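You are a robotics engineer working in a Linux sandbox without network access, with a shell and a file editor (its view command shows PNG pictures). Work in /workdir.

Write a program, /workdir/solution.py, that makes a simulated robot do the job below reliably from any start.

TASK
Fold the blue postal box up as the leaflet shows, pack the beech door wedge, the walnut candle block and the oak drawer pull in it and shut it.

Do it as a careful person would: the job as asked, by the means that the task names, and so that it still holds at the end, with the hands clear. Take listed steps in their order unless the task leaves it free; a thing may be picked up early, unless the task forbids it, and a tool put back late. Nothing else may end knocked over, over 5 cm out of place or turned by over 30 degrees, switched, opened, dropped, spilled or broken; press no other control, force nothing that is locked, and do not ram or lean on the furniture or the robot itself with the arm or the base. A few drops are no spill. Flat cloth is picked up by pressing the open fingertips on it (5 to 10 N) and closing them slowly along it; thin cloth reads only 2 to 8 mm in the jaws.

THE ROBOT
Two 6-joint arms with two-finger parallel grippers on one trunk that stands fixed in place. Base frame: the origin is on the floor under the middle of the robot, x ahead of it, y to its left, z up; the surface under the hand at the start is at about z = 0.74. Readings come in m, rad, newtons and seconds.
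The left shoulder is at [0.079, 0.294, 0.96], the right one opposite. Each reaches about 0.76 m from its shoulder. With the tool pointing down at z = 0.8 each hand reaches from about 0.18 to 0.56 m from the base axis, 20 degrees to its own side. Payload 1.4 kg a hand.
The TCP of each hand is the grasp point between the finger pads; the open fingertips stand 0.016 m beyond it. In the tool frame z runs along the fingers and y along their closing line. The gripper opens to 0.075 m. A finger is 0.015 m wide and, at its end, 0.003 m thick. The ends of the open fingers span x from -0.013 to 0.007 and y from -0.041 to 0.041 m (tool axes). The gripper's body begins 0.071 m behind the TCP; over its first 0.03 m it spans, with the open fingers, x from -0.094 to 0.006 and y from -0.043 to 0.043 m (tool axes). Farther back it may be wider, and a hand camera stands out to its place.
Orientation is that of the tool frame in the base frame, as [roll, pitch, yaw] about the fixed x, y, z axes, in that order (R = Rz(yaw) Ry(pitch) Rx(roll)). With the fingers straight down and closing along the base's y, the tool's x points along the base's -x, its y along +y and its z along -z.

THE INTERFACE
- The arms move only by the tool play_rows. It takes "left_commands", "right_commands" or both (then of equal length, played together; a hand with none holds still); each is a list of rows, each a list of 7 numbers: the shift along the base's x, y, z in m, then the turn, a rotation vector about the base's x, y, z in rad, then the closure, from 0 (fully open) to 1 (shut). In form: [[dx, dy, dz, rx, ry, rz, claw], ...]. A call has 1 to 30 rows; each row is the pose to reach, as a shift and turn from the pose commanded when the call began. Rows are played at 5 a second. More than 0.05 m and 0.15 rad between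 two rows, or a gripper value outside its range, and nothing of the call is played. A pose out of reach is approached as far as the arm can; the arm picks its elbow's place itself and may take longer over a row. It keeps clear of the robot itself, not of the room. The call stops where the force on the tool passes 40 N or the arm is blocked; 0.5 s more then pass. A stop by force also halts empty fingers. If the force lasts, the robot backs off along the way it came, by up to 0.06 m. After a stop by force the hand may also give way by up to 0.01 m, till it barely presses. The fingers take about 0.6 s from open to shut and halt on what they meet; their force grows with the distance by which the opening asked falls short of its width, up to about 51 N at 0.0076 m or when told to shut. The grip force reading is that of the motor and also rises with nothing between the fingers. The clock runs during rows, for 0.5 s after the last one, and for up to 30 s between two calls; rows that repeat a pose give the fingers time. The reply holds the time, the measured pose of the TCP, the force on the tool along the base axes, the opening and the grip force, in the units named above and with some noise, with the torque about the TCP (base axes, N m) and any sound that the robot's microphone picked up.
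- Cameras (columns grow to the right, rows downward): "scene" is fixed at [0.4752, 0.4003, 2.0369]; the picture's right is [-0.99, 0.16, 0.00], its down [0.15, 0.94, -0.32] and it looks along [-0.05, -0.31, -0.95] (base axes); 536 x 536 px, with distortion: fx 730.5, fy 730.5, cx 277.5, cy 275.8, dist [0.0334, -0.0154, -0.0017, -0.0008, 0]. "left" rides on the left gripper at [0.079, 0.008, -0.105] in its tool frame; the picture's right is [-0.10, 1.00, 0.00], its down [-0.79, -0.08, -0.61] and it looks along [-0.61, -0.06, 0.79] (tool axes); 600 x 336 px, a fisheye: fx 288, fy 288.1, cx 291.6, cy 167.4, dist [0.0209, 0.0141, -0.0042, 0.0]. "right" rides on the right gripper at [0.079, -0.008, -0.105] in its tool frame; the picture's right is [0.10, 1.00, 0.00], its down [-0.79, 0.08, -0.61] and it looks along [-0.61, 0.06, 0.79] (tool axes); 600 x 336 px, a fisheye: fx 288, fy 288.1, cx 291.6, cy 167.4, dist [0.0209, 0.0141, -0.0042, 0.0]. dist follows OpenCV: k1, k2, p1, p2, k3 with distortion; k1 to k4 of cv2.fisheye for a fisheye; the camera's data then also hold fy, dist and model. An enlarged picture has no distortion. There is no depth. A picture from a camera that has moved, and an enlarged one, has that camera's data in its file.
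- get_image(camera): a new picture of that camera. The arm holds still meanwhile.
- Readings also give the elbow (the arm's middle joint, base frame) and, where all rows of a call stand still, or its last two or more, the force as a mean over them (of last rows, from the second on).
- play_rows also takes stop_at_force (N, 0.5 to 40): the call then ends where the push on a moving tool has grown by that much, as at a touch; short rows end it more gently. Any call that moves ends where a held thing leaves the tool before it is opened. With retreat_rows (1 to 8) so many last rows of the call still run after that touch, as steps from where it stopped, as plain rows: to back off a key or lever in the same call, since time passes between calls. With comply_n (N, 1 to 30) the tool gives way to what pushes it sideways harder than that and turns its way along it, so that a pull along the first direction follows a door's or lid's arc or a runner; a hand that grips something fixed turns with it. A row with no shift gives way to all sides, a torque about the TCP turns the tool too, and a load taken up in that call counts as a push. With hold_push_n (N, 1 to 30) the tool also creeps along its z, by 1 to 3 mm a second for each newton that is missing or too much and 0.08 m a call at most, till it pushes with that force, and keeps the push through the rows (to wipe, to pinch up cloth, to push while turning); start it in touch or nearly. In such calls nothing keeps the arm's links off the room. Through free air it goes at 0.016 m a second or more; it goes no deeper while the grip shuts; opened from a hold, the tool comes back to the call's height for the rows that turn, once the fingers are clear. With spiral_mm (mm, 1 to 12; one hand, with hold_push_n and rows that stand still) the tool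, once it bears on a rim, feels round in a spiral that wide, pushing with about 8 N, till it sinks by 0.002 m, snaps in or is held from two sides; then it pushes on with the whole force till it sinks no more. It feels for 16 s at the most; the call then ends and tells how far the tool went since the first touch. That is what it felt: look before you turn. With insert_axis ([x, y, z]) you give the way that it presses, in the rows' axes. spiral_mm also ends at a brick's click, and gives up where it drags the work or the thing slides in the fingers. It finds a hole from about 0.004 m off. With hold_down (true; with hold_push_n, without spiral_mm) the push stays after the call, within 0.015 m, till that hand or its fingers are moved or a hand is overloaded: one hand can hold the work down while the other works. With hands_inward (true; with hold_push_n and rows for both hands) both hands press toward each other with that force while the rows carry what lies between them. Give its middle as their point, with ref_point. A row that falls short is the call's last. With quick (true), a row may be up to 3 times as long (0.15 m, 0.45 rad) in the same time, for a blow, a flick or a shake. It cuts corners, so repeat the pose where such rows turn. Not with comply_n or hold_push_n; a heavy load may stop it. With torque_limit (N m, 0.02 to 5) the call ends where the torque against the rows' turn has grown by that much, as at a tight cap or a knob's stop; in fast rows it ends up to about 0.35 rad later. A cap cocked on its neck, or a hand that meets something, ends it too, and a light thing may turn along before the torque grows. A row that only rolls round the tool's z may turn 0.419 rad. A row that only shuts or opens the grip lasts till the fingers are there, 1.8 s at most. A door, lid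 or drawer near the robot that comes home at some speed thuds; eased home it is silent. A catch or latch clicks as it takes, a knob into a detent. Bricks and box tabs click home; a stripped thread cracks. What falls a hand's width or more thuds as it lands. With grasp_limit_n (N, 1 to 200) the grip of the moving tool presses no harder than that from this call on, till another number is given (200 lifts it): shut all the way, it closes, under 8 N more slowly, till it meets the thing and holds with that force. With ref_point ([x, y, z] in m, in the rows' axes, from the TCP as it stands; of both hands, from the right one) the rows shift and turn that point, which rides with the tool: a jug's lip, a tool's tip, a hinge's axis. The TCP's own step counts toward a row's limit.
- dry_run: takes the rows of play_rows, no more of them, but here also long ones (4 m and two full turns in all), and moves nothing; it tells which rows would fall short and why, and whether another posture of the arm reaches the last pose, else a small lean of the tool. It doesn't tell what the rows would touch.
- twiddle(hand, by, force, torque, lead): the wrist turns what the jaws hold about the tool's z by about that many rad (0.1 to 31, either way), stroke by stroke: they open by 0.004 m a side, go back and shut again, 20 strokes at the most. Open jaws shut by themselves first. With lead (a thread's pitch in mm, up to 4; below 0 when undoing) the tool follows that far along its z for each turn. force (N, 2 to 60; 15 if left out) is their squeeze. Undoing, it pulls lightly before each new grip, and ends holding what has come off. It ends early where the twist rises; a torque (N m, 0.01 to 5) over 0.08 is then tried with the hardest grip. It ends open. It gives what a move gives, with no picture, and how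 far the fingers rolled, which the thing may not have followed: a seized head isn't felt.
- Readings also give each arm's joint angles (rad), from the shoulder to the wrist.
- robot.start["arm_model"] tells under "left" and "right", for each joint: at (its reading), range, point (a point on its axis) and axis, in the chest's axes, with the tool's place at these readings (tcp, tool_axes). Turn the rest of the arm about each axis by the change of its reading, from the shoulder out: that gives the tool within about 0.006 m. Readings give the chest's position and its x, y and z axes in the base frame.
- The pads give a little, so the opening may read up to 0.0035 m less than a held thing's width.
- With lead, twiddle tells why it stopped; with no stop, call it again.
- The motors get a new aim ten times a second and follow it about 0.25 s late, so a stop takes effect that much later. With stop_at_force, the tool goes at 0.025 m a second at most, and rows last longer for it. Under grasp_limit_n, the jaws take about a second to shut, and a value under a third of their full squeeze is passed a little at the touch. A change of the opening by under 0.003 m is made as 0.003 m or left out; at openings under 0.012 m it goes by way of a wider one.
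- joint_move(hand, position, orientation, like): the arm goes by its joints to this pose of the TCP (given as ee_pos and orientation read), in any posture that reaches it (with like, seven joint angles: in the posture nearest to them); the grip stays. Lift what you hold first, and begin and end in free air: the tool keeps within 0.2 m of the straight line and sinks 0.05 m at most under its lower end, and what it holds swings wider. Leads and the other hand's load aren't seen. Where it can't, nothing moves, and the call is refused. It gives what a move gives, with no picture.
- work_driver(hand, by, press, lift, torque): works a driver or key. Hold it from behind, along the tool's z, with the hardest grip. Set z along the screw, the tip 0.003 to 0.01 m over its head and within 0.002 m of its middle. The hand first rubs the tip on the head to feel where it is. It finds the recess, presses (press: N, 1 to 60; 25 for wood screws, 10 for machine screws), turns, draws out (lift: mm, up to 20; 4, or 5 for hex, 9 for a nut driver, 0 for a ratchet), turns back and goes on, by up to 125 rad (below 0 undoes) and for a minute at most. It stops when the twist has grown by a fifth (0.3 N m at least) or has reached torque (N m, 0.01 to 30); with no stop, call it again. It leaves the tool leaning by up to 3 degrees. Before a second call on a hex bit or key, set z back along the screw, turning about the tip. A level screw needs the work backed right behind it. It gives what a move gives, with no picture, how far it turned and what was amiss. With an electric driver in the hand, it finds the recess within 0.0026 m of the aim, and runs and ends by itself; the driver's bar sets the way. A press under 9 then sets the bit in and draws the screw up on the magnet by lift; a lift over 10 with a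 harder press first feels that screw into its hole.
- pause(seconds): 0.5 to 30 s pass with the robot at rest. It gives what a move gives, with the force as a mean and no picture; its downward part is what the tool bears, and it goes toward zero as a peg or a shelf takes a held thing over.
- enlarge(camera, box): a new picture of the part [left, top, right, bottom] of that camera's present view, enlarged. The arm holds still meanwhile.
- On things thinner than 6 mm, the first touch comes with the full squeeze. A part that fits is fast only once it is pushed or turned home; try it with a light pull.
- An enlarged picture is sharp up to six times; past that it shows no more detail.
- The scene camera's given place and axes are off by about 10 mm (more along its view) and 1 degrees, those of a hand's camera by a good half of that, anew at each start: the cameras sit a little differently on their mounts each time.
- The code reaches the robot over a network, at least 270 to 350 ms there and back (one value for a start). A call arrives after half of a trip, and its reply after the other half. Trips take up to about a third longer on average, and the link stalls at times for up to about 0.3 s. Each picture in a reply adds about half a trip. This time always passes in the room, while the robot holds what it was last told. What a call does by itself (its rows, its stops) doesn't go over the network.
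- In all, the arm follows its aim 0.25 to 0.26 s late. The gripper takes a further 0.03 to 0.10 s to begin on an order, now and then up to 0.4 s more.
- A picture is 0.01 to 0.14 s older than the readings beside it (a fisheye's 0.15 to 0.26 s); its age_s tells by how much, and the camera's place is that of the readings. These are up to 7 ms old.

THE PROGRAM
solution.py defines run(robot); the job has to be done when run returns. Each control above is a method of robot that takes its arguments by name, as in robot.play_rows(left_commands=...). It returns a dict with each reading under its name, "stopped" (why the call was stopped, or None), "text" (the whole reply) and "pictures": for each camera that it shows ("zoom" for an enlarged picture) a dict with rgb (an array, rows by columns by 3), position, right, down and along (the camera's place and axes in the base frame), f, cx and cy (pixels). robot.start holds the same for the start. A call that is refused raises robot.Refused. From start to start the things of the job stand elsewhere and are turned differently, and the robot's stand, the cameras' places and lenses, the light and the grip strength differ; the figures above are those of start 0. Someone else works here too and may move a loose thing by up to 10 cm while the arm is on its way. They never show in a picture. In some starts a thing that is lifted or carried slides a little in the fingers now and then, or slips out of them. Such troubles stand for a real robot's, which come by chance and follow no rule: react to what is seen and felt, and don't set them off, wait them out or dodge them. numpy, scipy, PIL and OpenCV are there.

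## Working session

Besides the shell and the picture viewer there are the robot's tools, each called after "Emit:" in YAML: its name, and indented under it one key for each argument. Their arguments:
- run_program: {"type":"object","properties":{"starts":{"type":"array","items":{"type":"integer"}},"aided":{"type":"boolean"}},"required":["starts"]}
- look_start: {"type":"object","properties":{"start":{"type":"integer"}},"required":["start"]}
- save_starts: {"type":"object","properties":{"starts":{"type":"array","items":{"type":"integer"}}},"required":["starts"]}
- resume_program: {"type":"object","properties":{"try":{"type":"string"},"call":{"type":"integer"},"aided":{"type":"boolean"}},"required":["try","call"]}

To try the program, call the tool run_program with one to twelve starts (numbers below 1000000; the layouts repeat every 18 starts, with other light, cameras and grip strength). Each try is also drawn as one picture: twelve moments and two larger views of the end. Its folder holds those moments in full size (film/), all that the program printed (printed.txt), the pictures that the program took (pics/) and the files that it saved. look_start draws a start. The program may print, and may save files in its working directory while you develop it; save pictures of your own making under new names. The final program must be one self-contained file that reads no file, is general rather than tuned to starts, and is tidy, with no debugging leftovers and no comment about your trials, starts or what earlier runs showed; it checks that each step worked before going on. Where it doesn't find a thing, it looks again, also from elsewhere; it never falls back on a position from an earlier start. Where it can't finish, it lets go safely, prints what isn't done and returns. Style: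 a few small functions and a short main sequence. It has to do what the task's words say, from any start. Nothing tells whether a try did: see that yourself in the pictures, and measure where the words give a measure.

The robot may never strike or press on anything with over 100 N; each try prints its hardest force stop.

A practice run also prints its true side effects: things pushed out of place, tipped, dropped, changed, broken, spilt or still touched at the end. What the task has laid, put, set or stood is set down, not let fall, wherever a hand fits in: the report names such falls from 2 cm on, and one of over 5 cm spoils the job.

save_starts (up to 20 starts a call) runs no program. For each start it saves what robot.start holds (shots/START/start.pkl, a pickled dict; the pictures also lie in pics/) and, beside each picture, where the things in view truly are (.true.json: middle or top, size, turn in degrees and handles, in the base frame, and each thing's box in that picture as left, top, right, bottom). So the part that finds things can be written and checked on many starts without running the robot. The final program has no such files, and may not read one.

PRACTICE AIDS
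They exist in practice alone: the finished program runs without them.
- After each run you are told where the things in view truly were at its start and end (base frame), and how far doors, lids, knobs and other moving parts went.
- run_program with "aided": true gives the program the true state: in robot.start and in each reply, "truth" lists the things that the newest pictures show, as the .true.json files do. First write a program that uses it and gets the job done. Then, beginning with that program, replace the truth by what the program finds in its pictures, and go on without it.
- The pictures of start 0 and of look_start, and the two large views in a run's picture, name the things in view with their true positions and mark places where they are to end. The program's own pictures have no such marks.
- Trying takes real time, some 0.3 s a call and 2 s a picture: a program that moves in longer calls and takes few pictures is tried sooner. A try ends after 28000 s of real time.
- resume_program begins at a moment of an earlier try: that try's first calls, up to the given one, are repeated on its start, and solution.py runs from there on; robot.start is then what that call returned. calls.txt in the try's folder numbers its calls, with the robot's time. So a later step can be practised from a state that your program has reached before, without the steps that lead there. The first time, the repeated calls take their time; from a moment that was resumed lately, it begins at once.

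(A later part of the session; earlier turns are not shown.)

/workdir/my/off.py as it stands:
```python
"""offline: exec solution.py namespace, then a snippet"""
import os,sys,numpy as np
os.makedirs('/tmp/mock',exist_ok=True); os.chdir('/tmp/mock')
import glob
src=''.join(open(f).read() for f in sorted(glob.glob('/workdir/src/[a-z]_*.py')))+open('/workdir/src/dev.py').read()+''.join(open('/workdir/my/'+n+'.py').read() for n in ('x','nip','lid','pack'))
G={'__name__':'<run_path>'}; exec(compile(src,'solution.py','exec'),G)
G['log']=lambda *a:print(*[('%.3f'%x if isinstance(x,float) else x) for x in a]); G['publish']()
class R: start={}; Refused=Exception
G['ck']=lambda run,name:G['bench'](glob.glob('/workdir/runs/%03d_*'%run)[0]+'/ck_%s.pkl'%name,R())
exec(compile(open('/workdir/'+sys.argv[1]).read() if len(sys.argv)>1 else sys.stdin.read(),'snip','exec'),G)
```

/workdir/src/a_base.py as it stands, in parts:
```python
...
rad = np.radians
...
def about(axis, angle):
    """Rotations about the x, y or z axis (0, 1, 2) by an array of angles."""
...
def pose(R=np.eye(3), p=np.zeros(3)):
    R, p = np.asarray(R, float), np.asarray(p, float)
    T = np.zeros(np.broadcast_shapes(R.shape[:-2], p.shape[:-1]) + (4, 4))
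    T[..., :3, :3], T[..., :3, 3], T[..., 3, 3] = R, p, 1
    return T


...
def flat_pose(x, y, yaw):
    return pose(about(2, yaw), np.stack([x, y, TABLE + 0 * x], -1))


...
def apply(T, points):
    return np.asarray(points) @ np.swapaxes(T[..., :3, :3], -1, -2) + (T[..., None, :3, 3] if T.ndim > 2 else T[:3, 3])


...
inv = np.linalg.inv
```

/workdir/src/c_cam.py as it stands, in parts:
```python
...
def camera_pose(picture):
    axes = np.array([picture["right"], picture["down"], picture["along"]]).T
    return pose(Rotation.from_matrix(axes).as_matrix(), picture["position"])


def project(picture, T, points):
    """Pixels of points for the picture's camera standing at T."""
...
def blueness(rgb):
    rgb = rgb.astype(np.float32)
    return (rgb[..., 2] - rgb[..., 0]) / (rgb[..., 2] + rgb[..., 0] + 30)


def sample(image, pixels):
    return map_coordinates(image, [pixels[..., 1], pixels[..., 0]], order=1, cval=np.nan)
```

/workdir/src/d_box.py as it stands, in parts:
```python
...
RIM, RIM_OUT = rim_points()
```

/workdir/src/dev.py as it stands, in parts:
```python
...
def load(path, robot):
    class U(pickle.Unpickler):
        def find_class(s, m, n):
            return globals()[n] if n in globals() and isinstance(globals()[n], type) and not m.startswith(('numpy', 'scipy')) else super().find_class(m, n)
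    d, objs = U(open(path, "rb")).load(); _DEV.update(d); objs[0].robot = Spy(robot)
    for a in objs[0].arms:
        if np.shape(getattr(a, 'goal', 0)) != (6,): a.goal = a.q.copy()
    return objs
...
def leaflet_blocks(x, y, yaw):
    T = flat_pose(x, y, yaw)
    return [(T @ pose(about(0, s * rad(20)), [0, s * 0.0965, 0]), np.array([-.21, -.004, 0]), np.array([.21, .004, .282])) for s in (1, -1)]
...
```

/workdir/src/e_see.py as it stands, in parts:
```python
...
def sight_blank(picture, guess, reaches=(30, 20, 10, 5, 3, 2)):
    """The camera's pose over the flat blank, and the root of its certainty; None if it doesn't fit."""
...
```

```bash
cd /workdir
cat my/e2.py; cat my/e11.py; cat build.sh; cat my/mock.py; ls shots/0 shots/0/pics; ls runs
```

```text
def main(robot):
    H=Hands(Spy(robot)); box=true_box(); rng=np.random.default_rng(1)
    sights={};ends={}
    park=lambda a:a.solve(pose(upright(np.pi-a.sign*-0.7),[.22,-a.sign*.5,.95]))[0]
    H.swing({H.left:park(H.left)})
    for arm in (H.right,H.left):
        sights[arm]=[];pics=[]
        out=azimuth(box.T[:3,3]-arm.foot)
        for du,dv,z,yaw,tw,ln in [(0,0,.12,0,0,.3),(0,.03,.07,1.2,1.5,.4),(0.03,-.02,.06,.6,np.pi,.7),(0,-.02,.1,-.3,-1.5,.4),(-.03,0,.07,-1.2,np.pi,.3),(0,0,.14,-.6,0,0)]:
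            T=pose(leaning(out+np.pi+yaw,out+tw,ln if tw else 0),apply(box.T,[du,dv,z]))
            q,m=arm.solve(T); log('margin',m,q)
            if m<0: continue
            H.swing({arm:q}); log('err',(arm.tip()-T)[:3,3]*1e3,'behind',(arm.aim-arm.q)*1e3)
            p=H.picture(arm); pics.append(p)
            s=sight_blank(p,inv(box.T)@arm.camera())
            if s: sights[arm].append((arm.q,arm.way,*s))
            else: log('no sight')
        ends[arm]=(pics[0],fingertip_pixels(arm,pics)); log(ends[arm][1],arm.lag*1e3)
        H.swing({arm:arm.solve(pose(p=[0,0,.08])@arm.tip())[0]})
        H.swing({arm:park(arm)},{arm:1})
    b=fit_arms(sights,ends,np.r_[box.T[:2,3],azimuth(box.T[:3,0])])
    box=Box(flat_pose(*b))
    save('cal',H,box)
    # touch tests
    for arm in (H.right,H.left):
        out=azimuth(box.T[:3,3]-arm.foot)
        R=upright(out+np.pi)
        H.swing({arm:arm.solve(pose(R,apply(box.T,[0,0,.1])))[0]})
        T=pose(R,apply(box.T,[0,0,.012])); H.line(arm,[T]); log('line err',(arm.tip()-T)[:3,3]*1e3)
        for k in range(2):
            H.settle(arm,T,.0003,1); log('settle err',(arm.tip()-T)[:3,3]*1e3)
        for z in (.008,.004,.001,-.002,-.006,-.010):
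            T=pose(R,apply(box.T,[0,0,z])); H.play({arm:[arm.solve(T)[0]]*2}); log('z',z,apply(inv(box.T),arm.tip()[:3,3])*1e3,arm.force,(arm.aim-arm.q)*1e3)
        H.take(H.robot.pause(seconds=2)); log('pause',apply(inv(box.T),arm.tip()[:3,3])*1e3,arm.force,(arm.aim-arm.q)*1e3,tr())
        H.line(arm,[pose(R,apply(box.T,[0,0,.12]))])
        H.swing({arm:park(arm)})
    save('touched',H,box)
def main(robot):
    H,box=load('/workdir/runs/006_start6/ck_touched.pkl',robot); fixtip(H)
    G=_DEV['G']=box.T@inv(true_box().T)
    B=Bench(H,box,[(G@T,a,b) for T,a,b in leaflet_blocks(.547,-.325,rad(-130))],true_items(G))
    arm=H.right; f=10; fr=.4
    R=upright(azimuth(B.box.T[:3,3]-arm.foot)+np.pi); T=pose(R,apply(B.box.T,[0,0,CARD]))
    B.travel({arm:raised(T,.02)},{arm:0})
    H.line(arm,[raised(T,.004),T,T,T],.05,push=[0*Z,-2*Z,-f*Z,-f*Z]); sync(B)
    v=np.array([.05,-.03,0]); d=unit(v)
    for k in (.1,1):
        H.line(arm,[pose(R,T[:3,3]+k*v)],.04,push=f*(fr*d-Z),rest=1)
    H.line(arm,[arm.tip(),raised(arm.tip(),.04)],.08); sync(B); log(tr())
    keep('dragged',B)
    for name in ('side-','side+'):
        fold_up(B,name,rad(146)); keep(name,B)
    for name in ('front ear-',):
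        fold_ear(B,name,rad(160)); keep(name,B)
#!/bin/bash
# usage: build.sh experiment.py
cd /workdir; cat src/[a-z]_*.py src/dev.py $1 > solution.py; python3 -c "
import runpy; runpy.run_path('solution.py')"
"""kinematic-only rehearsal of solution.py (needs a load() of a checkpoint)"""
import runpy,os,sys,numpy as np,shutil
os.makedirs('/tmp/mock',exist_ok=True); os.chdir('/tmp/mock')
if os.path.exists('log.txt'): os.remove('log.txt')
G={'__name__':'<run_path>'}; exec(compile(open('/workdir/solution.py').read(),'solution.py','exec'),G)
H={}
old=G['load']
def load(p,r):
    o=old(p,r); H['h']=o[0]; G['_DEV']['mock']=True; return o
G['load']=load
class R:
    start={}; Refused=Exception; t=0
    def rep(s): return dict(stopped=None,text='',pictures={'zoom':None,'left':None,'right':None},t=s.t)
    def play_rows(s,**k):
        r=s.rep()
        for a in H['h'].arms:
            rows=k.get(a.side+'_commands')
            if rows is None: continue
            rows=np.array(rows); assert len(rows)<=30
            d=np.diff(np.vstack([np.zeros(7),rows]),axis=0); assert np.linalg.norm(d[:,:3],axis=1).max()<.05
            T=a.read(a.aim)@G['pose'](p=[0,0,-.018]); T=G['pose'](G['turn'](rows[-1,3:6])@T[:3,:3],T[:3,3]+rows[-1,:3])@G['pose'](p=[0,0,.018])
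            e=a.error; a.error=e*0; q=a.solve(T)[0]; a.error=e
            q=q-a.lag(q,a.way)
            r.update({a.side+'_joint angles':np.insert(q,2,0),a.side+'_grip_width':.075*(1-rows[-1,6]),a.side+'_force':[0,0,0]}); n=len(rows)
        s.t+=n*.2+.85; r['t']=s.t
        return r
    def __getattr__(s,n): return lambda **k:s.rep()
G['run'](R())
L=open('log.txt').read().split('\n'); print('\n'.join(l[:200] for l in L[-int(sys.argv[1]) if len(sys.argv)>1 else -4:]))
shots/0:
pics
start.pkl

shots/0/pics:
000_left.json
000_left.png
000_left.true.json
000_right.json
000_right.png
000_right.true.json
000_scene.json
000_scene.png
000_scene.true.json
002_start4
003_start3
004_start3
005_start12
005_start6
006_start6
007_start6
008_start6
009_start6
010_start6
011_start6
012_start6
013_start6
014_start6
015_start6
016_start6
017_start6
018_start6
019_start6
020_start22
020_start5
021_start6
022_start6
023_start6
024_start6
025_start6
026_start6
027_start6
028_start6
029_start6
030_start6
031_start6
032_start6
033_start6
034_start6
035_start6
036_start6
037_start6
038_start6
039_start6
040_start6
041_start6
042_start6
043_start6
044_start6
045_start6
046_start6
047_start6
048_start6
049_start6
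050_start6
051_start6
052_start6
```

View /workdir/my/a.png

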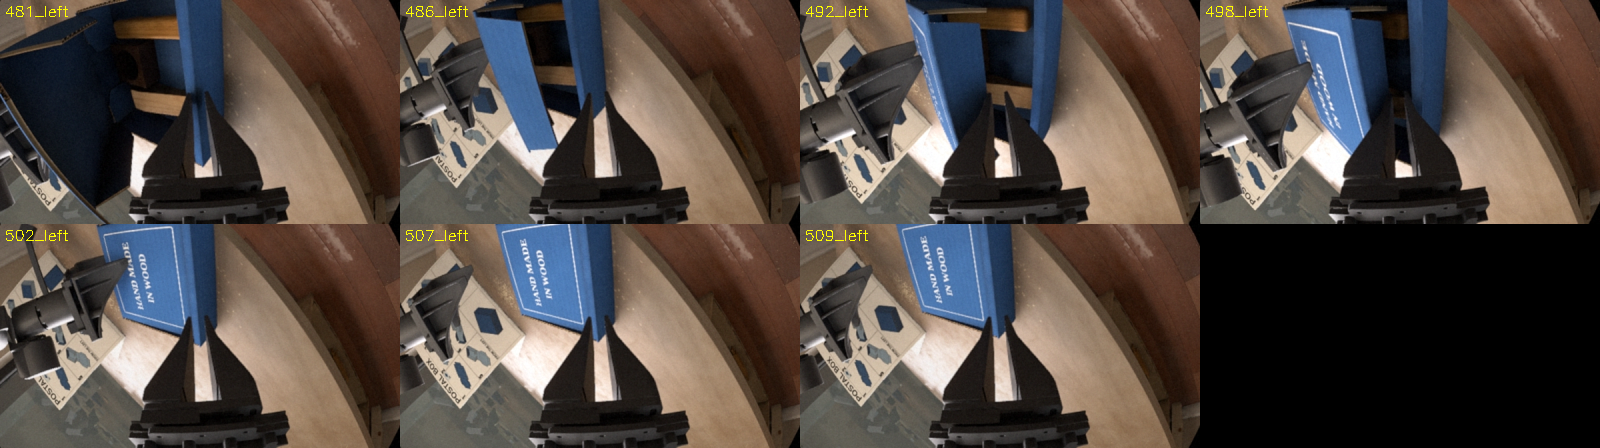

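```bash
cd /workdir && python3 - <<E
import cv2,numpy as np
ims=[cv2.imread(f'shots/{i}/pics/000_scene.png') for i in range(18)]
print(set(i.shape for i in ims))
ims=[cv2.resize(i,(402,402),interpolation=cv2.INTER_AREA) for i in ims]
for k,i in enumerate(ims): cv2.putText(i,str(k),(5,20),0,.7,(0,255,255),2)
ims+= [0*ims[0]]*2
cv2.imwrite('my/a.png',np.vstack([np.hstack(ims[r*5:r*5+5]) for r in range(4)]))
E
python3 -c "
import json;print(json.load(open('/workdir/shots/0/pics/000_scene.json')));
for t in json.load(open('/workdir/shots/0/pics/000_scene.true.json')):
    if 'postal box ' not in t['name']: print(t)"
```

```text
{(536, 536, 3)}
{'position': [0.4752, 0.4003, 2.0369], 'right': [-0.9871, 0.1604, 0.0], 'down': [0.1521, 0.9362, -0.3169], 'along': [-0.0508, -0.3128, -0.9485], 'f': 730.5, 'cx': 277.5, 'cy': 275.8, 'fy': 730.5, 'dist': [0.0334, -0.0154, -0.0017, -0.0008, 0], 'model': 'radial', 'age_s': 0.053}Traceback (most recent call last):
  File "<string>", line 4, in <module>
    if 'postal box ' not in t['name']: print(t)
                            ~^^^^^^^^
TypeError: string indices must be integers, not 'str'
```

View /workdir/my/a.png

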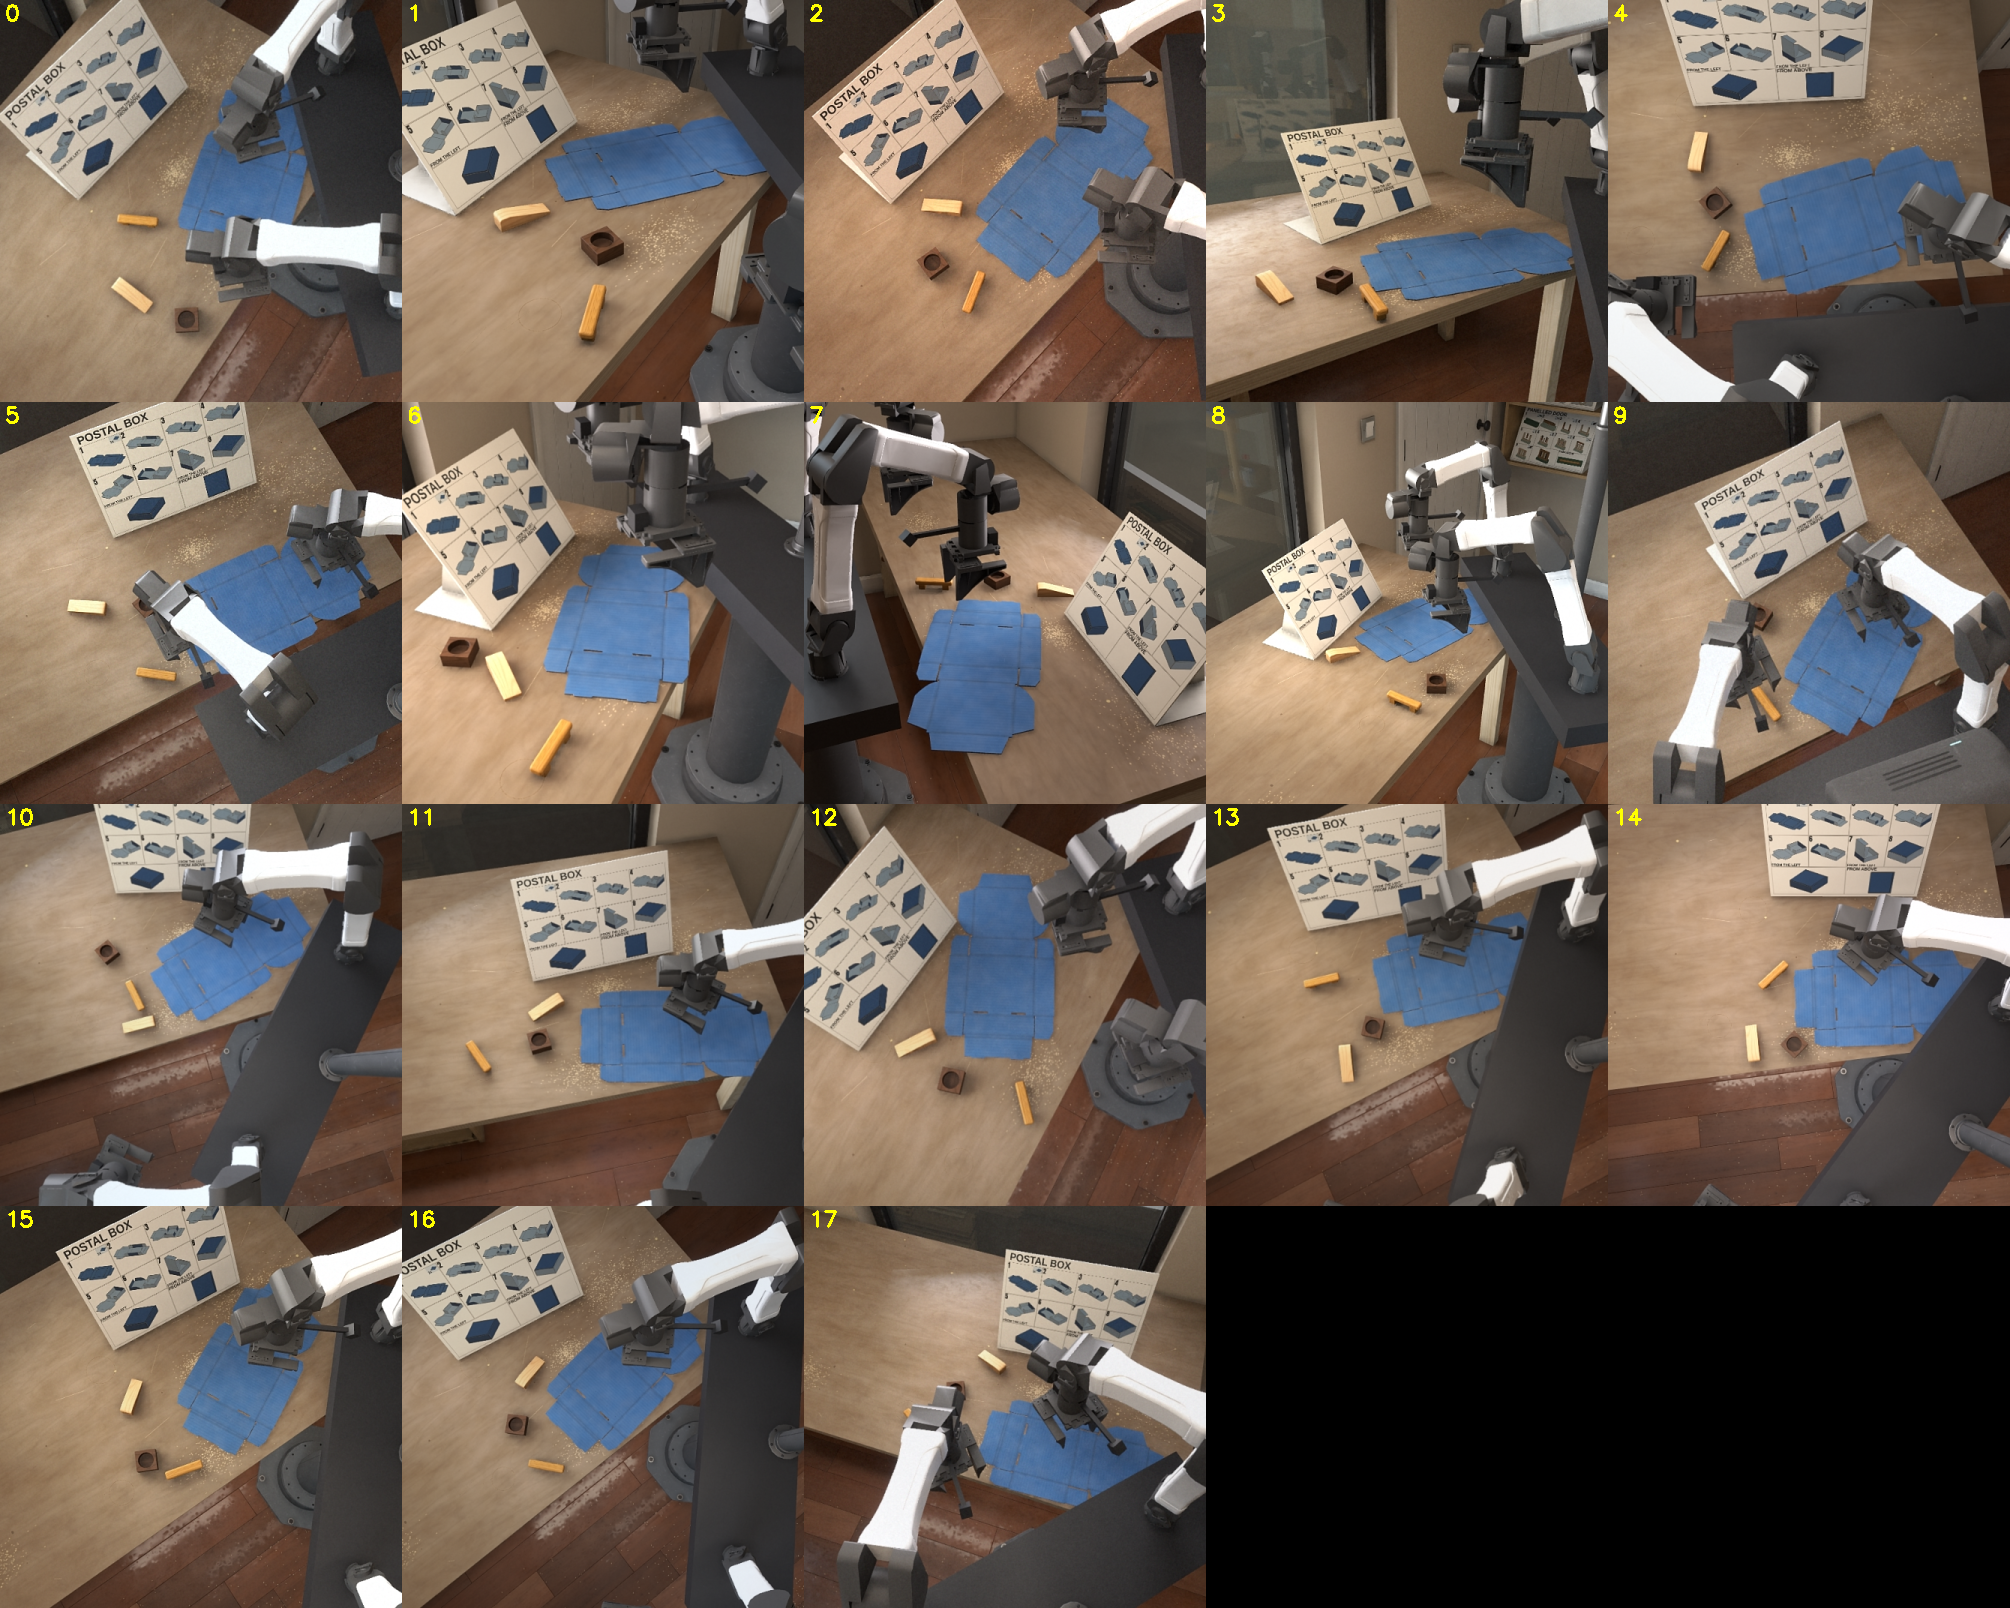

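```bash
cd /workdir && python3 -c "
import json
d=json.load(open('/workdir/shots/0/pics/000_scene.true.json')); print(d.keys())
for t in d['things'] if 'things' in d else []:
    if 'postal box ' not in t['name']: print(t)
import pickle
s=pickle.load(open('/workdir/shots/0/start.pkl','rb')); print(s.keys()); print(s['pictures']['scene'].keys())
"; cat my/tab.py | head -20; for i in 002_start4 020_start22; do cat runs/$i/pics/000_scene.json; echo; done; ls runs/020_start22 runs/020_start22/pics | head -20
```

```text
dict_keys(['time_s', 'things'])
{'name': 'blue postal box', 'centre': [0.325, -0.053, 0.741], 'size': [0.173, 0.163, 0.003], 'yaw': 152.0, 'tilt': 0, 'foot_top_z': [0.74, 0.743], 'box': [268, 204, 380, 293]}
{'name': 'beech door wedge', 'centre': [0.636, 0.159, 0.754], 'size': [0.1, 0.032, 0.028], 'yaw': 133.0, 'tilt': 0, 'foot_top_z': [0.74, 0.768], 'box': [149, 369, 205, 418]}
{'name': 'walnut candle block', 'centre': [0.519, 0.24, 0.754], 'size': [0.054, 0.054, 0.028], 'yaw': -7.0, 'tilt': 0, 'foot_top_z': [0.74, 0.768], 'box': [233, 409, 266, 444]}
{'name': 'oak drawer pull', 'centre': [0.597, -0.02, 0.754], 'size': [0.1, 0.022, 0.028], 'yaw': 164.0, 'tilt': 0, 'foot_top_z': [0.74, 0.768], 'box': [156, 286, 212, 304]}
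dict_keys(['stopped', 'text', 't', 'left_ee_pos', 'left_orientation', 'left_force', 'left_torque', 'left_grip_width', 'left_grasp_force', 'left_joint angles', 'left_elbow', 'right_ee_pos', 'right_orientation', 'right_force', 'right_torque', 'right_grip_width', 'right_grasp_force', 'right_joint angles', 'right_elbow', 'chest position', 'chest axes', 'pictures', 'arm_model'])
dict_keys(['position', 'right', 'down', 'along', 'f', 'cx', 'cy', 'fy', 'dist', 'model', 'age_s', 'rgb'])
import json,pickle,numpy as np
for i in range(18):
    T={}
    for c in ['left','right','scene']:
        for t in json.load(open(f'shots/{i}/pics/000_{c}.true.json'))['things']: T[t['name']]=t
    d=pickle.load(open(f'shots/{i}/start.pkl','rb'))
    b=T['blue postal box']
    print(i,b['centre'],b['size'],b['yaw'],'|',[(n.split()[0],T[n]['centre'][:2],T[n]['size'],T[n]['yaw']) for n in ['beech door wedge','walnut candle block','oak drawer pull'] if n in T], 'cam',d['pictures']['scene']['position'], d['pictures']['scene']['f'], d['left_ee_pos'], d['right_ee_pos'])
    if i in (7,4,12):
        c=np.array(b['centre']); 
    
        a=np.radians(b['yaw']); u=np.array([np.cos(a),np.sin(a),0]); v=np.array([-np.sin(a),np.cos(a),0])
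        R=np.array([u,v,[0,0,1]])
        for n,t in T.items():
            if 'pivot' in t:
                print('   ',n,'c',np.round(R@(np.array(t['centre'])-c),3),'piv',np.round(R@(np.array(t['pivot'])-c),3),'ax',np.round(R@t['axis'],2),'h',[np.round(R@(np.array(h)-c),3) for h in t.get('handles',[])],t['now'],t['shut_open'])
{"position": [0.2639, 0.2622, 1.7632], "right": [-0.0639, -0.998, 0.0], "down": [-0.9891, 0.0634, -0.1326], "along": [0.1323, -0.0085, -0.9912], "f": 575.3, "cx": 277.5, "cy": 275.8, "fy": 575.3, "dist": [0.0334, -0.0154, -0.0017, -0.0008, 0], "model": "radial", "age_s": 0.075}
{"position": [0.2285, 0.215, 1.7596], "right": [0.292, -0.9564, 0.0], "down": [-0.9362, -0.2858, -0.2045], "along": [0.1956, 0.0597, -0.9789], "f": 549.5, "cx": 277.5, "cy": 275.8, "fy": 549.5, "dist": [0.0334, -0.0154, -0.0017, -0.0008, 0], "model": "radial", "age_s": 0.124}
runs/020_start22:
calls.txt
film
film.png
fric.pkl
pics
printed.txt
solution.py

runs/020_start22/pics:
000_left.json
000_left.png
000_right.json
000_right.png
000_scene.json
000_scene.png
```

Emit:
save_starts:
  starts: [18,19,20,21,23,24,25,26,27,28,29,30,31,32,33,34,35,36,37,38]

```text
shots/18: start.pkl, pics/000_scene.true.json, pics/000_right.true.json, pics/000_left.true.json
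shots/19: start.pkl, pics/000_scene.true.json, pics/000_right.true.json, pics/000_left.true.json
shots/20: start.pkl, pics/000_scene.true.json, pics/000_right.true.json, pics/000_left.true.json
shots/21: start.pkl, pics/000_scene.true.json, pics/000_right.true.json, pics/000_left.true.json
shots/23: start.pkl, pics/000_scene.true.json, pics/000_right.true.json, pics/000_left.true.json
shots/24: start.pkl, pics/000_scene.true.json, pics/000_right.true.json, pics/000_left.true.json
shots/25: start.pkl, pics/000_scene.true.json, pics/000_right.true.json, pics/000_left.true.json
shots/26: start.pkl, pics/000_scene.true.json, pics/000_right.true.json, pics/000_left.true.json
shots/27: start.pkl, pics/000_scene.true.json, pics/000_right.true.json, pics/000_left.true.json
shots/28: start.pkl, pics/000_scene.true.json, pics/000_right.true.json, pics/000_left.true.json
shots/29: start.pkl, pics/000_scene.true.json, pics/000_right.true.json, pics/000_left.true.json
shots/30: start.pkl, pics/000_scene.true.json, pics/000_right.true.json, pics/000_left.true.json
shots/31: start.pkl, pics/000_scene.true.json, pics/000_right.true.json, pics/000_left.true.json
shots/32: start.pkl, pics/000_scene.true.json, pics/000_right.true.json, pics/000_left.true.json
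shots/33: start.pkl, pics/000_scene.true.json, pics/000_right.true.json, pics/000_left.true.json
shots/34: start.pkl, pics/000_scene.true.json, pics/000_right.true.json, pics/000_left.true.json
shots/35: start.pkl, pics/000_scene.true.json, pics/000_right.true.json, pics/000_left.true.json
shots/36: start.pkl, pics/000_scene.true.json, pics/000_right.true.json, pics/000_left.true.json
shots/37: start.pkl, pics/000_scene.true.json, pics/000_right.true.json, pics/000_left.true.json
shots/38: start.pkl, pics/000_scene.true.json, pics/000_right.true.json, pics/000_left.true.json
```

Emit:
save_starts:
  starts: [39,40,41,42,43,44,45,46,47,48,49,50,51,52,53,54,55,56,57,58]

```text
shots/39: start.pkl, pics/000_scene.true.json, pics/000_right.true.json, pics/000_left.true.json
shots/40: start.pkl, pics/000_scene.true.json, pics/000_right.true.json, pics/000_left.true.json
shots/41: start.pkl, pics/000_scene.true.json, pics/000_right.true.json, pics/000_left.true.json
shots/42: start.pkl, pics/000_scene.true.json, pics/000_right.true.json, pics/000_left.true.json
shots/43: start.pkl, pics/000_scene.true.json, pics/000_right.true.json, pics/000_left.true.json
shots/44: start.pkl, pics/000_scene.true.json, pics/000_right.true.json, pics/000_left.true.json
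shots/45: start.pkl, pics/000_scene.true.json, pics/000_right.true.json, pics/000_left.true.json
shots/46: start.pkl, pics/000_scene.true.json, pics/000_right.true.json, pics/000_left.true.json
shots/47: start.pkl, pics/000_scene.true.json, pics/000_right.true.json, pics/000_left.true.json
shots/48: start.pkl, pics/000_scene.true.json, pics/000_right.true.json, pics/000_left.true.json
shots/49: start.pkl, pics/000_scene.true.json, pics/000_right.true.json, pics/000_left.true.json
shots/50: start.pkl, pics/000_scene.true.json, pics/000_right.true.json, pics/000_left.true.json
shots/51: start.pkl, pics/000_scene.true.json, pics/000_right.true.json, pics/000_left.true.json
shots/52: start.pkl, pics/000_scene.true.json, pics/000_right.true.json, pics/000_left.true.json
shots/53: start.pkl, pics/000_scene.true.json, pics/000_right.true.json, pics/000_left.true.json
shots/54: start.pkl, pics/000_scene.true.json, pics/000_right.true.json, pics/000_left.true.json
shots/55: start.pkl, pics/000_scene.true.json, pics/000_right.true.json, pics/000_left.true.json
shots/56: start.pkl, pics/000_scene.true.json, pics/000_right.true.json, pics/000_left.true.json
shots/57: start.pkl, pics/000_scene.true.json, pics/000_right.true.json, pics/000_left.true.json
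shots/58: start.pkl, pics/000_scene.true.json, pics/000_right.true.json, pics/000_left.true.json
```

```bash
cd /workdir && python3 - <<E
import cv2,numpy as np,pickle,json
ids=[i for i in range(18,59) if i!=22]
ims=[cv2.imread(f'shots/{i}/pics/000_scene.png') for i in ids]
ims=[cv2.resize(i,(250,250),interpolation=cv2.INTER_AREA) for i in ims]
for k,i in zip(ids,ims): cv2.putText(i,str(k),(5,20),0,.7,(0,255,255),2)
cv2.imwrite('my/a.png',np.vstack([np.hstack(ims[r*8:r*8+8]) for r in range(5)]))
for i in (0,18,36,54,6,24,42,12,30,48):
    T={}
    for c in ['left','right','scene']:
        for t in json.load(open(f'shots/{i}/pics/000_{c}.true.json'))['things']: T[t['name']]=t
    d=pickle.load(open(f'shots/{i}/start.pkl','rb'))
    print(i,[(T[n]['centre'][:2],T[n]['yaw']) for n in ['blue postal box','beech door wedge'] if n in T],d['left_ee_pos'],d['right_ee_pos'],d['chest position'],d['pictures']['scene']['position'])
E
```

```text
0 [([0.325, -0.053], 152.0), ([0.636, 0.159], 133.0)] [0.3481, 0.1877, 0.9492] [0.2595, -0.0741, 0.9799] [-0.0001, 0.0001, 0.96] [0.4752 0.4003 2.0369]
18 [([0.325, -0.053], 152.0), ([0.636, 0.159], 133.0)] [0.306, 0.5412, 0.9499] [0.3137, -0.1072, 0.9508] [0.0001, -0.0001, 0.9602] [6.0000e-04 2.2930e-01 2.1735e+00]
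36 [([0.325, -0.053], 152.0), ([0.636, 0.159], 133.0)] [0.3076, 0.1217, 1.0032] [0.3237, -0.0769, 0.9503] [-0.0001, -0.0003, 0.9599] [0.8005 0.5409 1.3693]
54 [([0.325, -0.053], 152.0), ([0.636, 0.159], 133.0)] [0.3544, 0.1747, 0.9494] [0.3176, -0.0946, 0.9508] [0.0001, -0.0001, 0.96] [0.0801 0.2758 2.0481]
6 [([0.357, -0.019], 153.0), ([0.608, 0.043], 100.0)] [0.3077, 0.1342, 0.9838] [0.3016, -0.1417, 1.021] [0.0001, 0.0001, 0.9599] [0.6117 0.6796 1.3823]
24 [([0.357, -0.019], 153.0), ([0.608, 0.043], 100.0)] [0.3089, 0.1281, 0.9495] [0.319, -0.0986, 0.9501] [0.0001, -0.0002, 0.9601] [0.5995 0.6605 1.4155]
42 [([0.357, -0.019], 153.0), ([0.608, 0.043], 100.0)] [0.3062, 0.1327, 0.9487] [0.2556, -0.0903, 0.9976] [-0.0001, 0.0, 0.9599] [0.4013 0.3078 1.7215]
12 [([0.518, -0.247], 163.0), ([0.759, -0.153], 9.0)] [0.2671, 0.0451, 0.9524] [0.3259, -0.222, 0.9831] [0.0002, 0.0, 0.9601] [0.6065 0.1189 1.7694]
30 [([0.518, -0.247], 163.0), ([0.759, -0.153], 9.0)] [0.2933, 0.4083, 0.9916] [0.3308, -0.2148, 0.9971] [0.0, 0.0, 0.96] [ 0.3771 -0.0233  1.8934]
48 [([0.518, -0.247], 163.0), ([0.759, -0.153], 9.0)] [0.3715, 0.4516, 0.9512] [0.3573, -0.3034, 0.9494] [-0.0001, -0.0001, 0.9601] [0.4585 0.1619 1.8792]
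```

View /workdir/my/a.png

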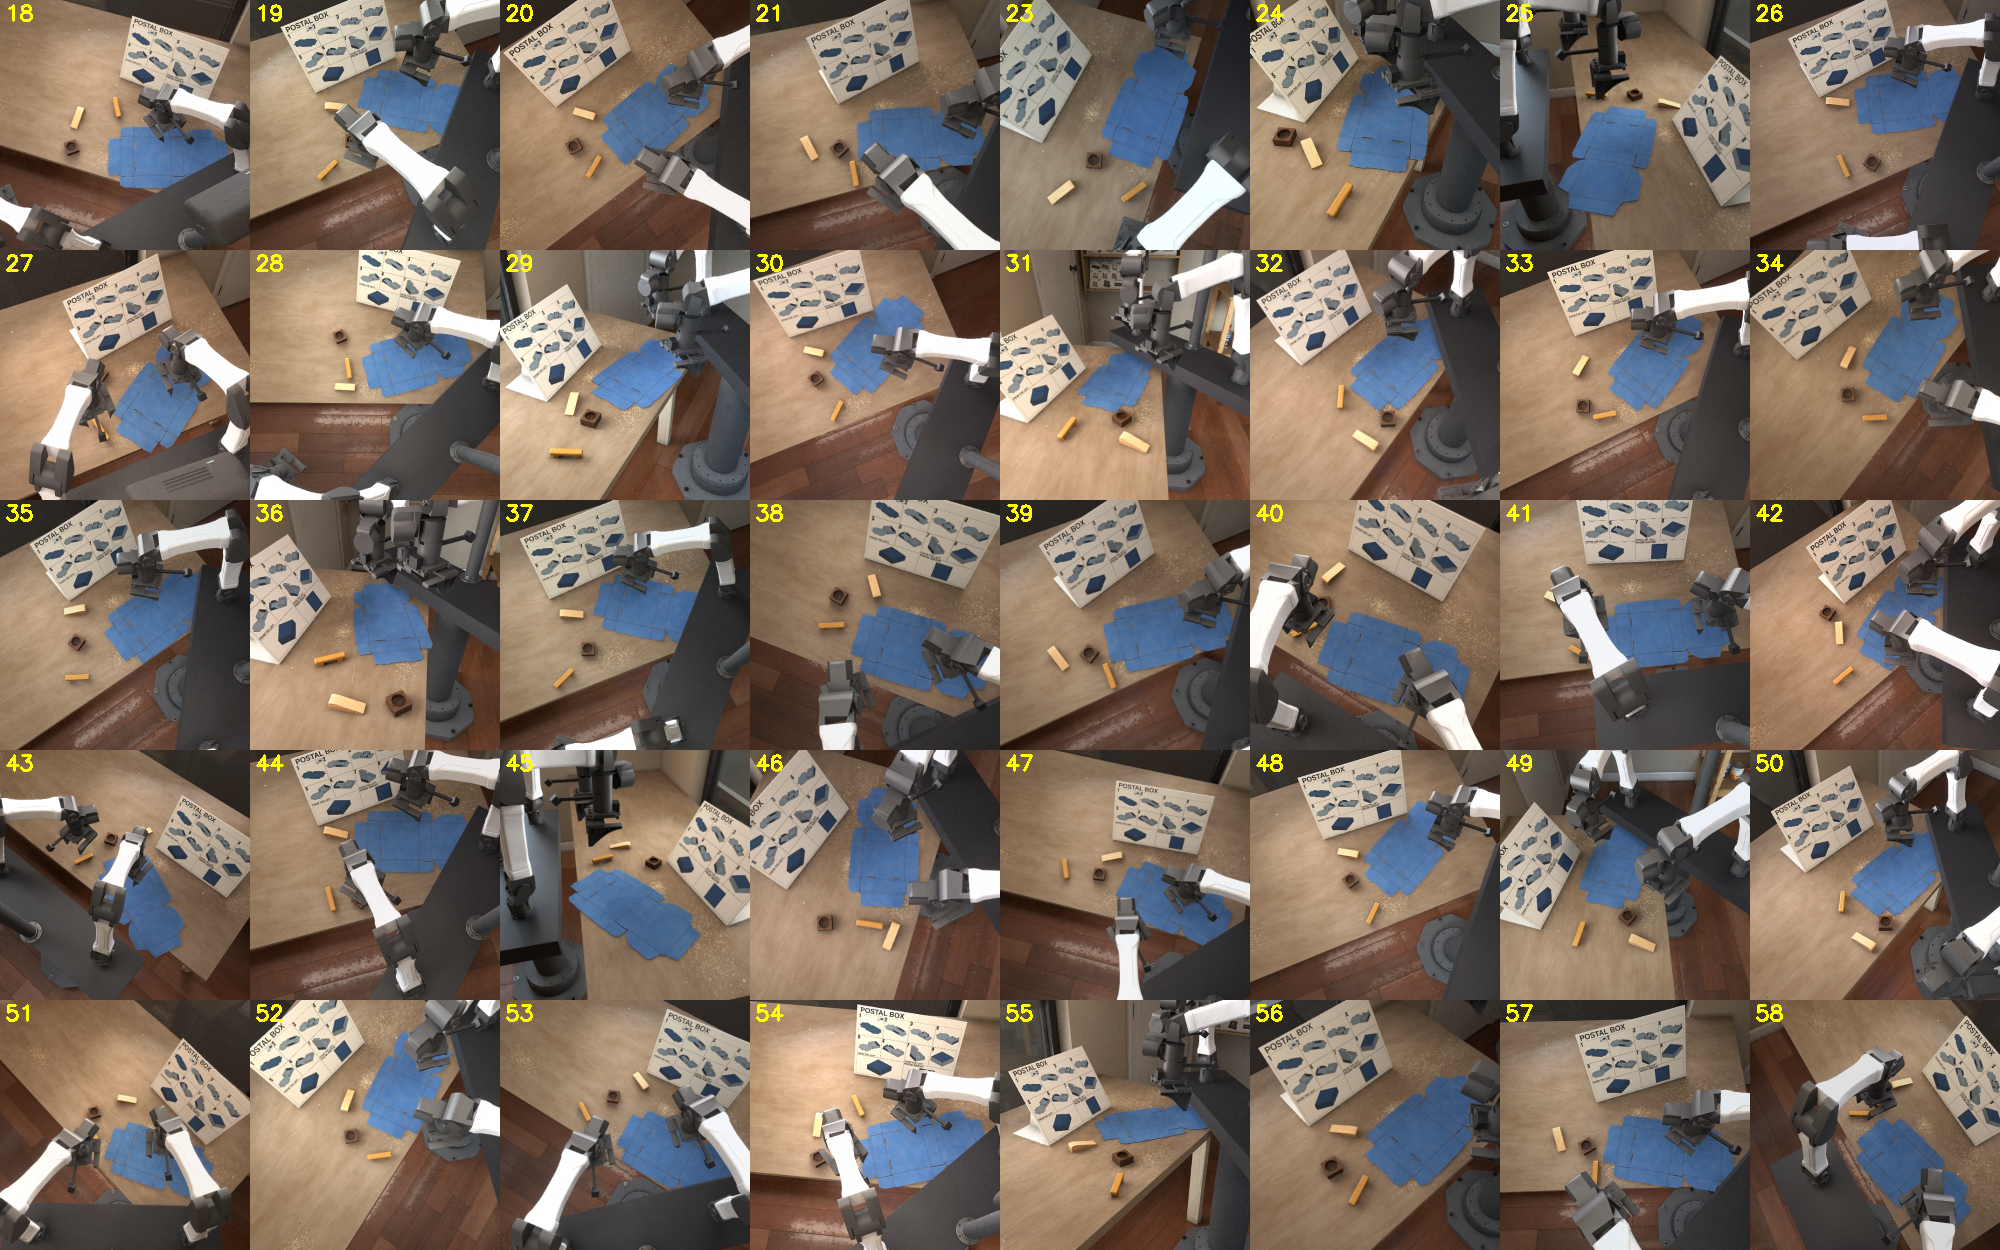

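```bash
cd /workdir && cat > my/vv.py <<'E'
import pickle,json,glob
IDS=[i for i in range(59) if i!=22]
def start(i): return pickle.load(open(f'/workdir/shots/{i}/start.pkl','rb'))
def truth(i):
    T={}
    for j in [i]+[k for k in IDS if k%18==i%18]:
      for c in ['left','right','scene']:
        for t in json.load(open(f'/workdir/shots/{j}/pics/000_{c}.true.json'))['things']: T.setdefault(t['name'],t)
    b=T['blue postal box']
    return np.r_[b['centre'][:2],rad(b['yaw'])],{n.split()[0]:np.r_[t['centre'][:2],rad(t['yaw'])] for n,t in T.items() if n.split()[0] in ('beech','walnut','oak')}
def show(ims,cols,name='a'):
    ims=list(ims)+[0*ims[0]]*(-len(ims)%cols)
    cv2.imwrite(f'/workdir/my/{name}.png',np.vstack([np.hstack(ims[r:r+cols]) for r in range(0,len(ims),cols)])[...,::-1])
def label(im,t): im=np.ascontiguousarray(im); cv2.putText(im,str(t),(4,16),0,.55,(255,255,0),2); return im
def dots(im,px,c=(255,0,0),s=1,r=1):
    for x,y in px:
        if abs(x)<5000 and abs(y)<5000: cv2.circle(im,(int(round((x+.5)*s-.5)),int(round((y+.5)*s-.5))),r,c,-1)
E
sed -i "s/for n in ('x','nip','lid','pack'))/for n in ('x','nip','lid','pack','vv'))/" my/off.py
python3 my/off.py <<'E'
ims=[]
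for i,L in ((6,(.547,-.325,-130)),(42,(.547,-.325,-130)),(4,(.77,.316,-91)),(58,(.77,.316,-91))):
    p=start(i)['pictures']['scene']; b,_=truth(i); T=flat_pose(*b)
    s=sight_blank(p,inv(T)@camera_pose(p)); C=T@s[0] if s else camera_pose(p); print(i,s is not None)
    F=leaflet_blocks(L[0],L[1],rad(L[2]))[1][0]
    x,z=np.meshgrid(np.arange(-.25,.25,.001),np.arange(.32,-.03,-.001))
    px=project(p,C,apply(F,np.stack([x,0*x,z],-1))).astype(np.float32)
    im=cv2.remap(p['rgb'],px[...,0],px[...,1],1)
    for k in range(0,500,50): im[-8:,k]=(255,0,0)
    for k in range(20,350,50): im[k,:8]=(255,0,0)
    cv2.rectangle(im,(40,38),(460,320),(0,255,0),1); ims.append(im)
show(ims,2)
out=[]
for i in IDS:
  for c in ('scene','left','right'):
    p=start(i)['pictures'][c]; h=blueness(cv2.GaussianBlur(p['rgb'],(0,0),1)); b,it=truth(i)
    px=project(p,camera_pose(p),apply(flat_pose(*b),RIM*1.0+RIM_OUT*.04)); t=sample(h,px)
    if (h>.18).sum()>2000: out.append((i,'slr'.index(c[0]),np.median(h[h>.18]),np.nanmedian(t[t<-.05]),np.median(p['rgb'][h>.18][:,2])))
out=np.array(out)
for k in range(3): o=out[out[:,1]==k]; print(k,len(o),np.nanpercentile(o[:,2:],[0,5,50,95,100],axis=0).T)
E
```

```text
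6 True
42 True
4 True
58 True
0 58 [[  0.234   0.249   0.284   0.304   0.337]
 [ -0.244  -0.218  -0.192  -0.157  -0.134]
 [126.    134.25  149.    179.15  190.   ]]
1 56 [[  0.235   0.25    0.274   0.304   0.323]
 [ -0.226  -0.219  -0.181  -0.137  -0.105]
 [135.    145.75  162.    195.    211.   ]]
2 58 [[  0.236   0.256   0.284   0.306   0.319]
 [ -0.225  -0.215  -0.182  -0.157  -0.144]
 [101.    133.8   152.    177.45  199.   ]]
```

View /workdir/my/a.png

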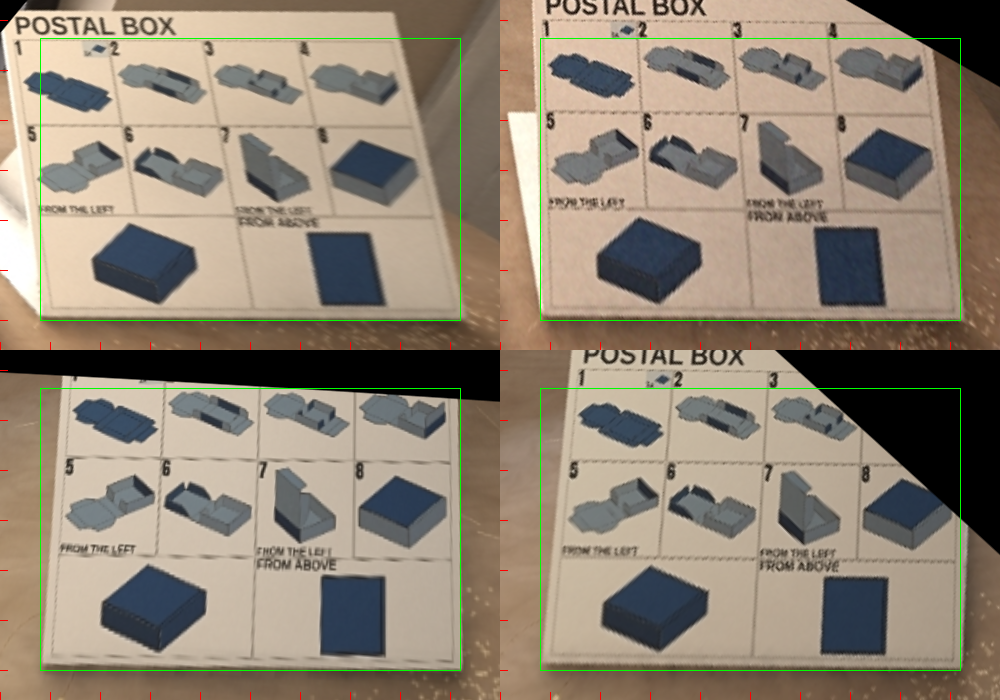

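```bash
cd /workdir && python3 my/off.py <<'E'
ims=[]
for lean in (30,35):
  for i,L in ((6,(.547,-.325,-130)),(42,(.547,-.325,-130)),(4,(.77,.316,-91)),(58,(.77,.316,-91))):
    p=start(i)['pictures']['scene']; b,_=truth(i); T=flat_pose(*b)
    s=sight_blank(p,inv(T)@camera_pose(p)); C=T@s[0]
    F=flat_pose(L[0],L[1],rad(L[2]))@pose(about(0,-rad(lean)),[0,-.0965,0])
    x,z=np.meshgrid(np.arange(-.25,.25,.001),np.arange(.35,-.03,-.001))
    px=project(p,C,apply(F,np.stack([x,0*x,z],-1))).astype(np.float32)
    im=cv2.remap(p['rgb'],px[...,0],px[...,1],1)
    for k in range(0,500,50): im[-8:,k]=(255,0,0)
    for k in range(0,380,50): im[k,:8]=(255,0,0)
    cv2.rectangle(im,(40,53),(460,350),(0,255,0),1); ims.append(im)
show(ims,4)
E
```

```text
(no output)
```

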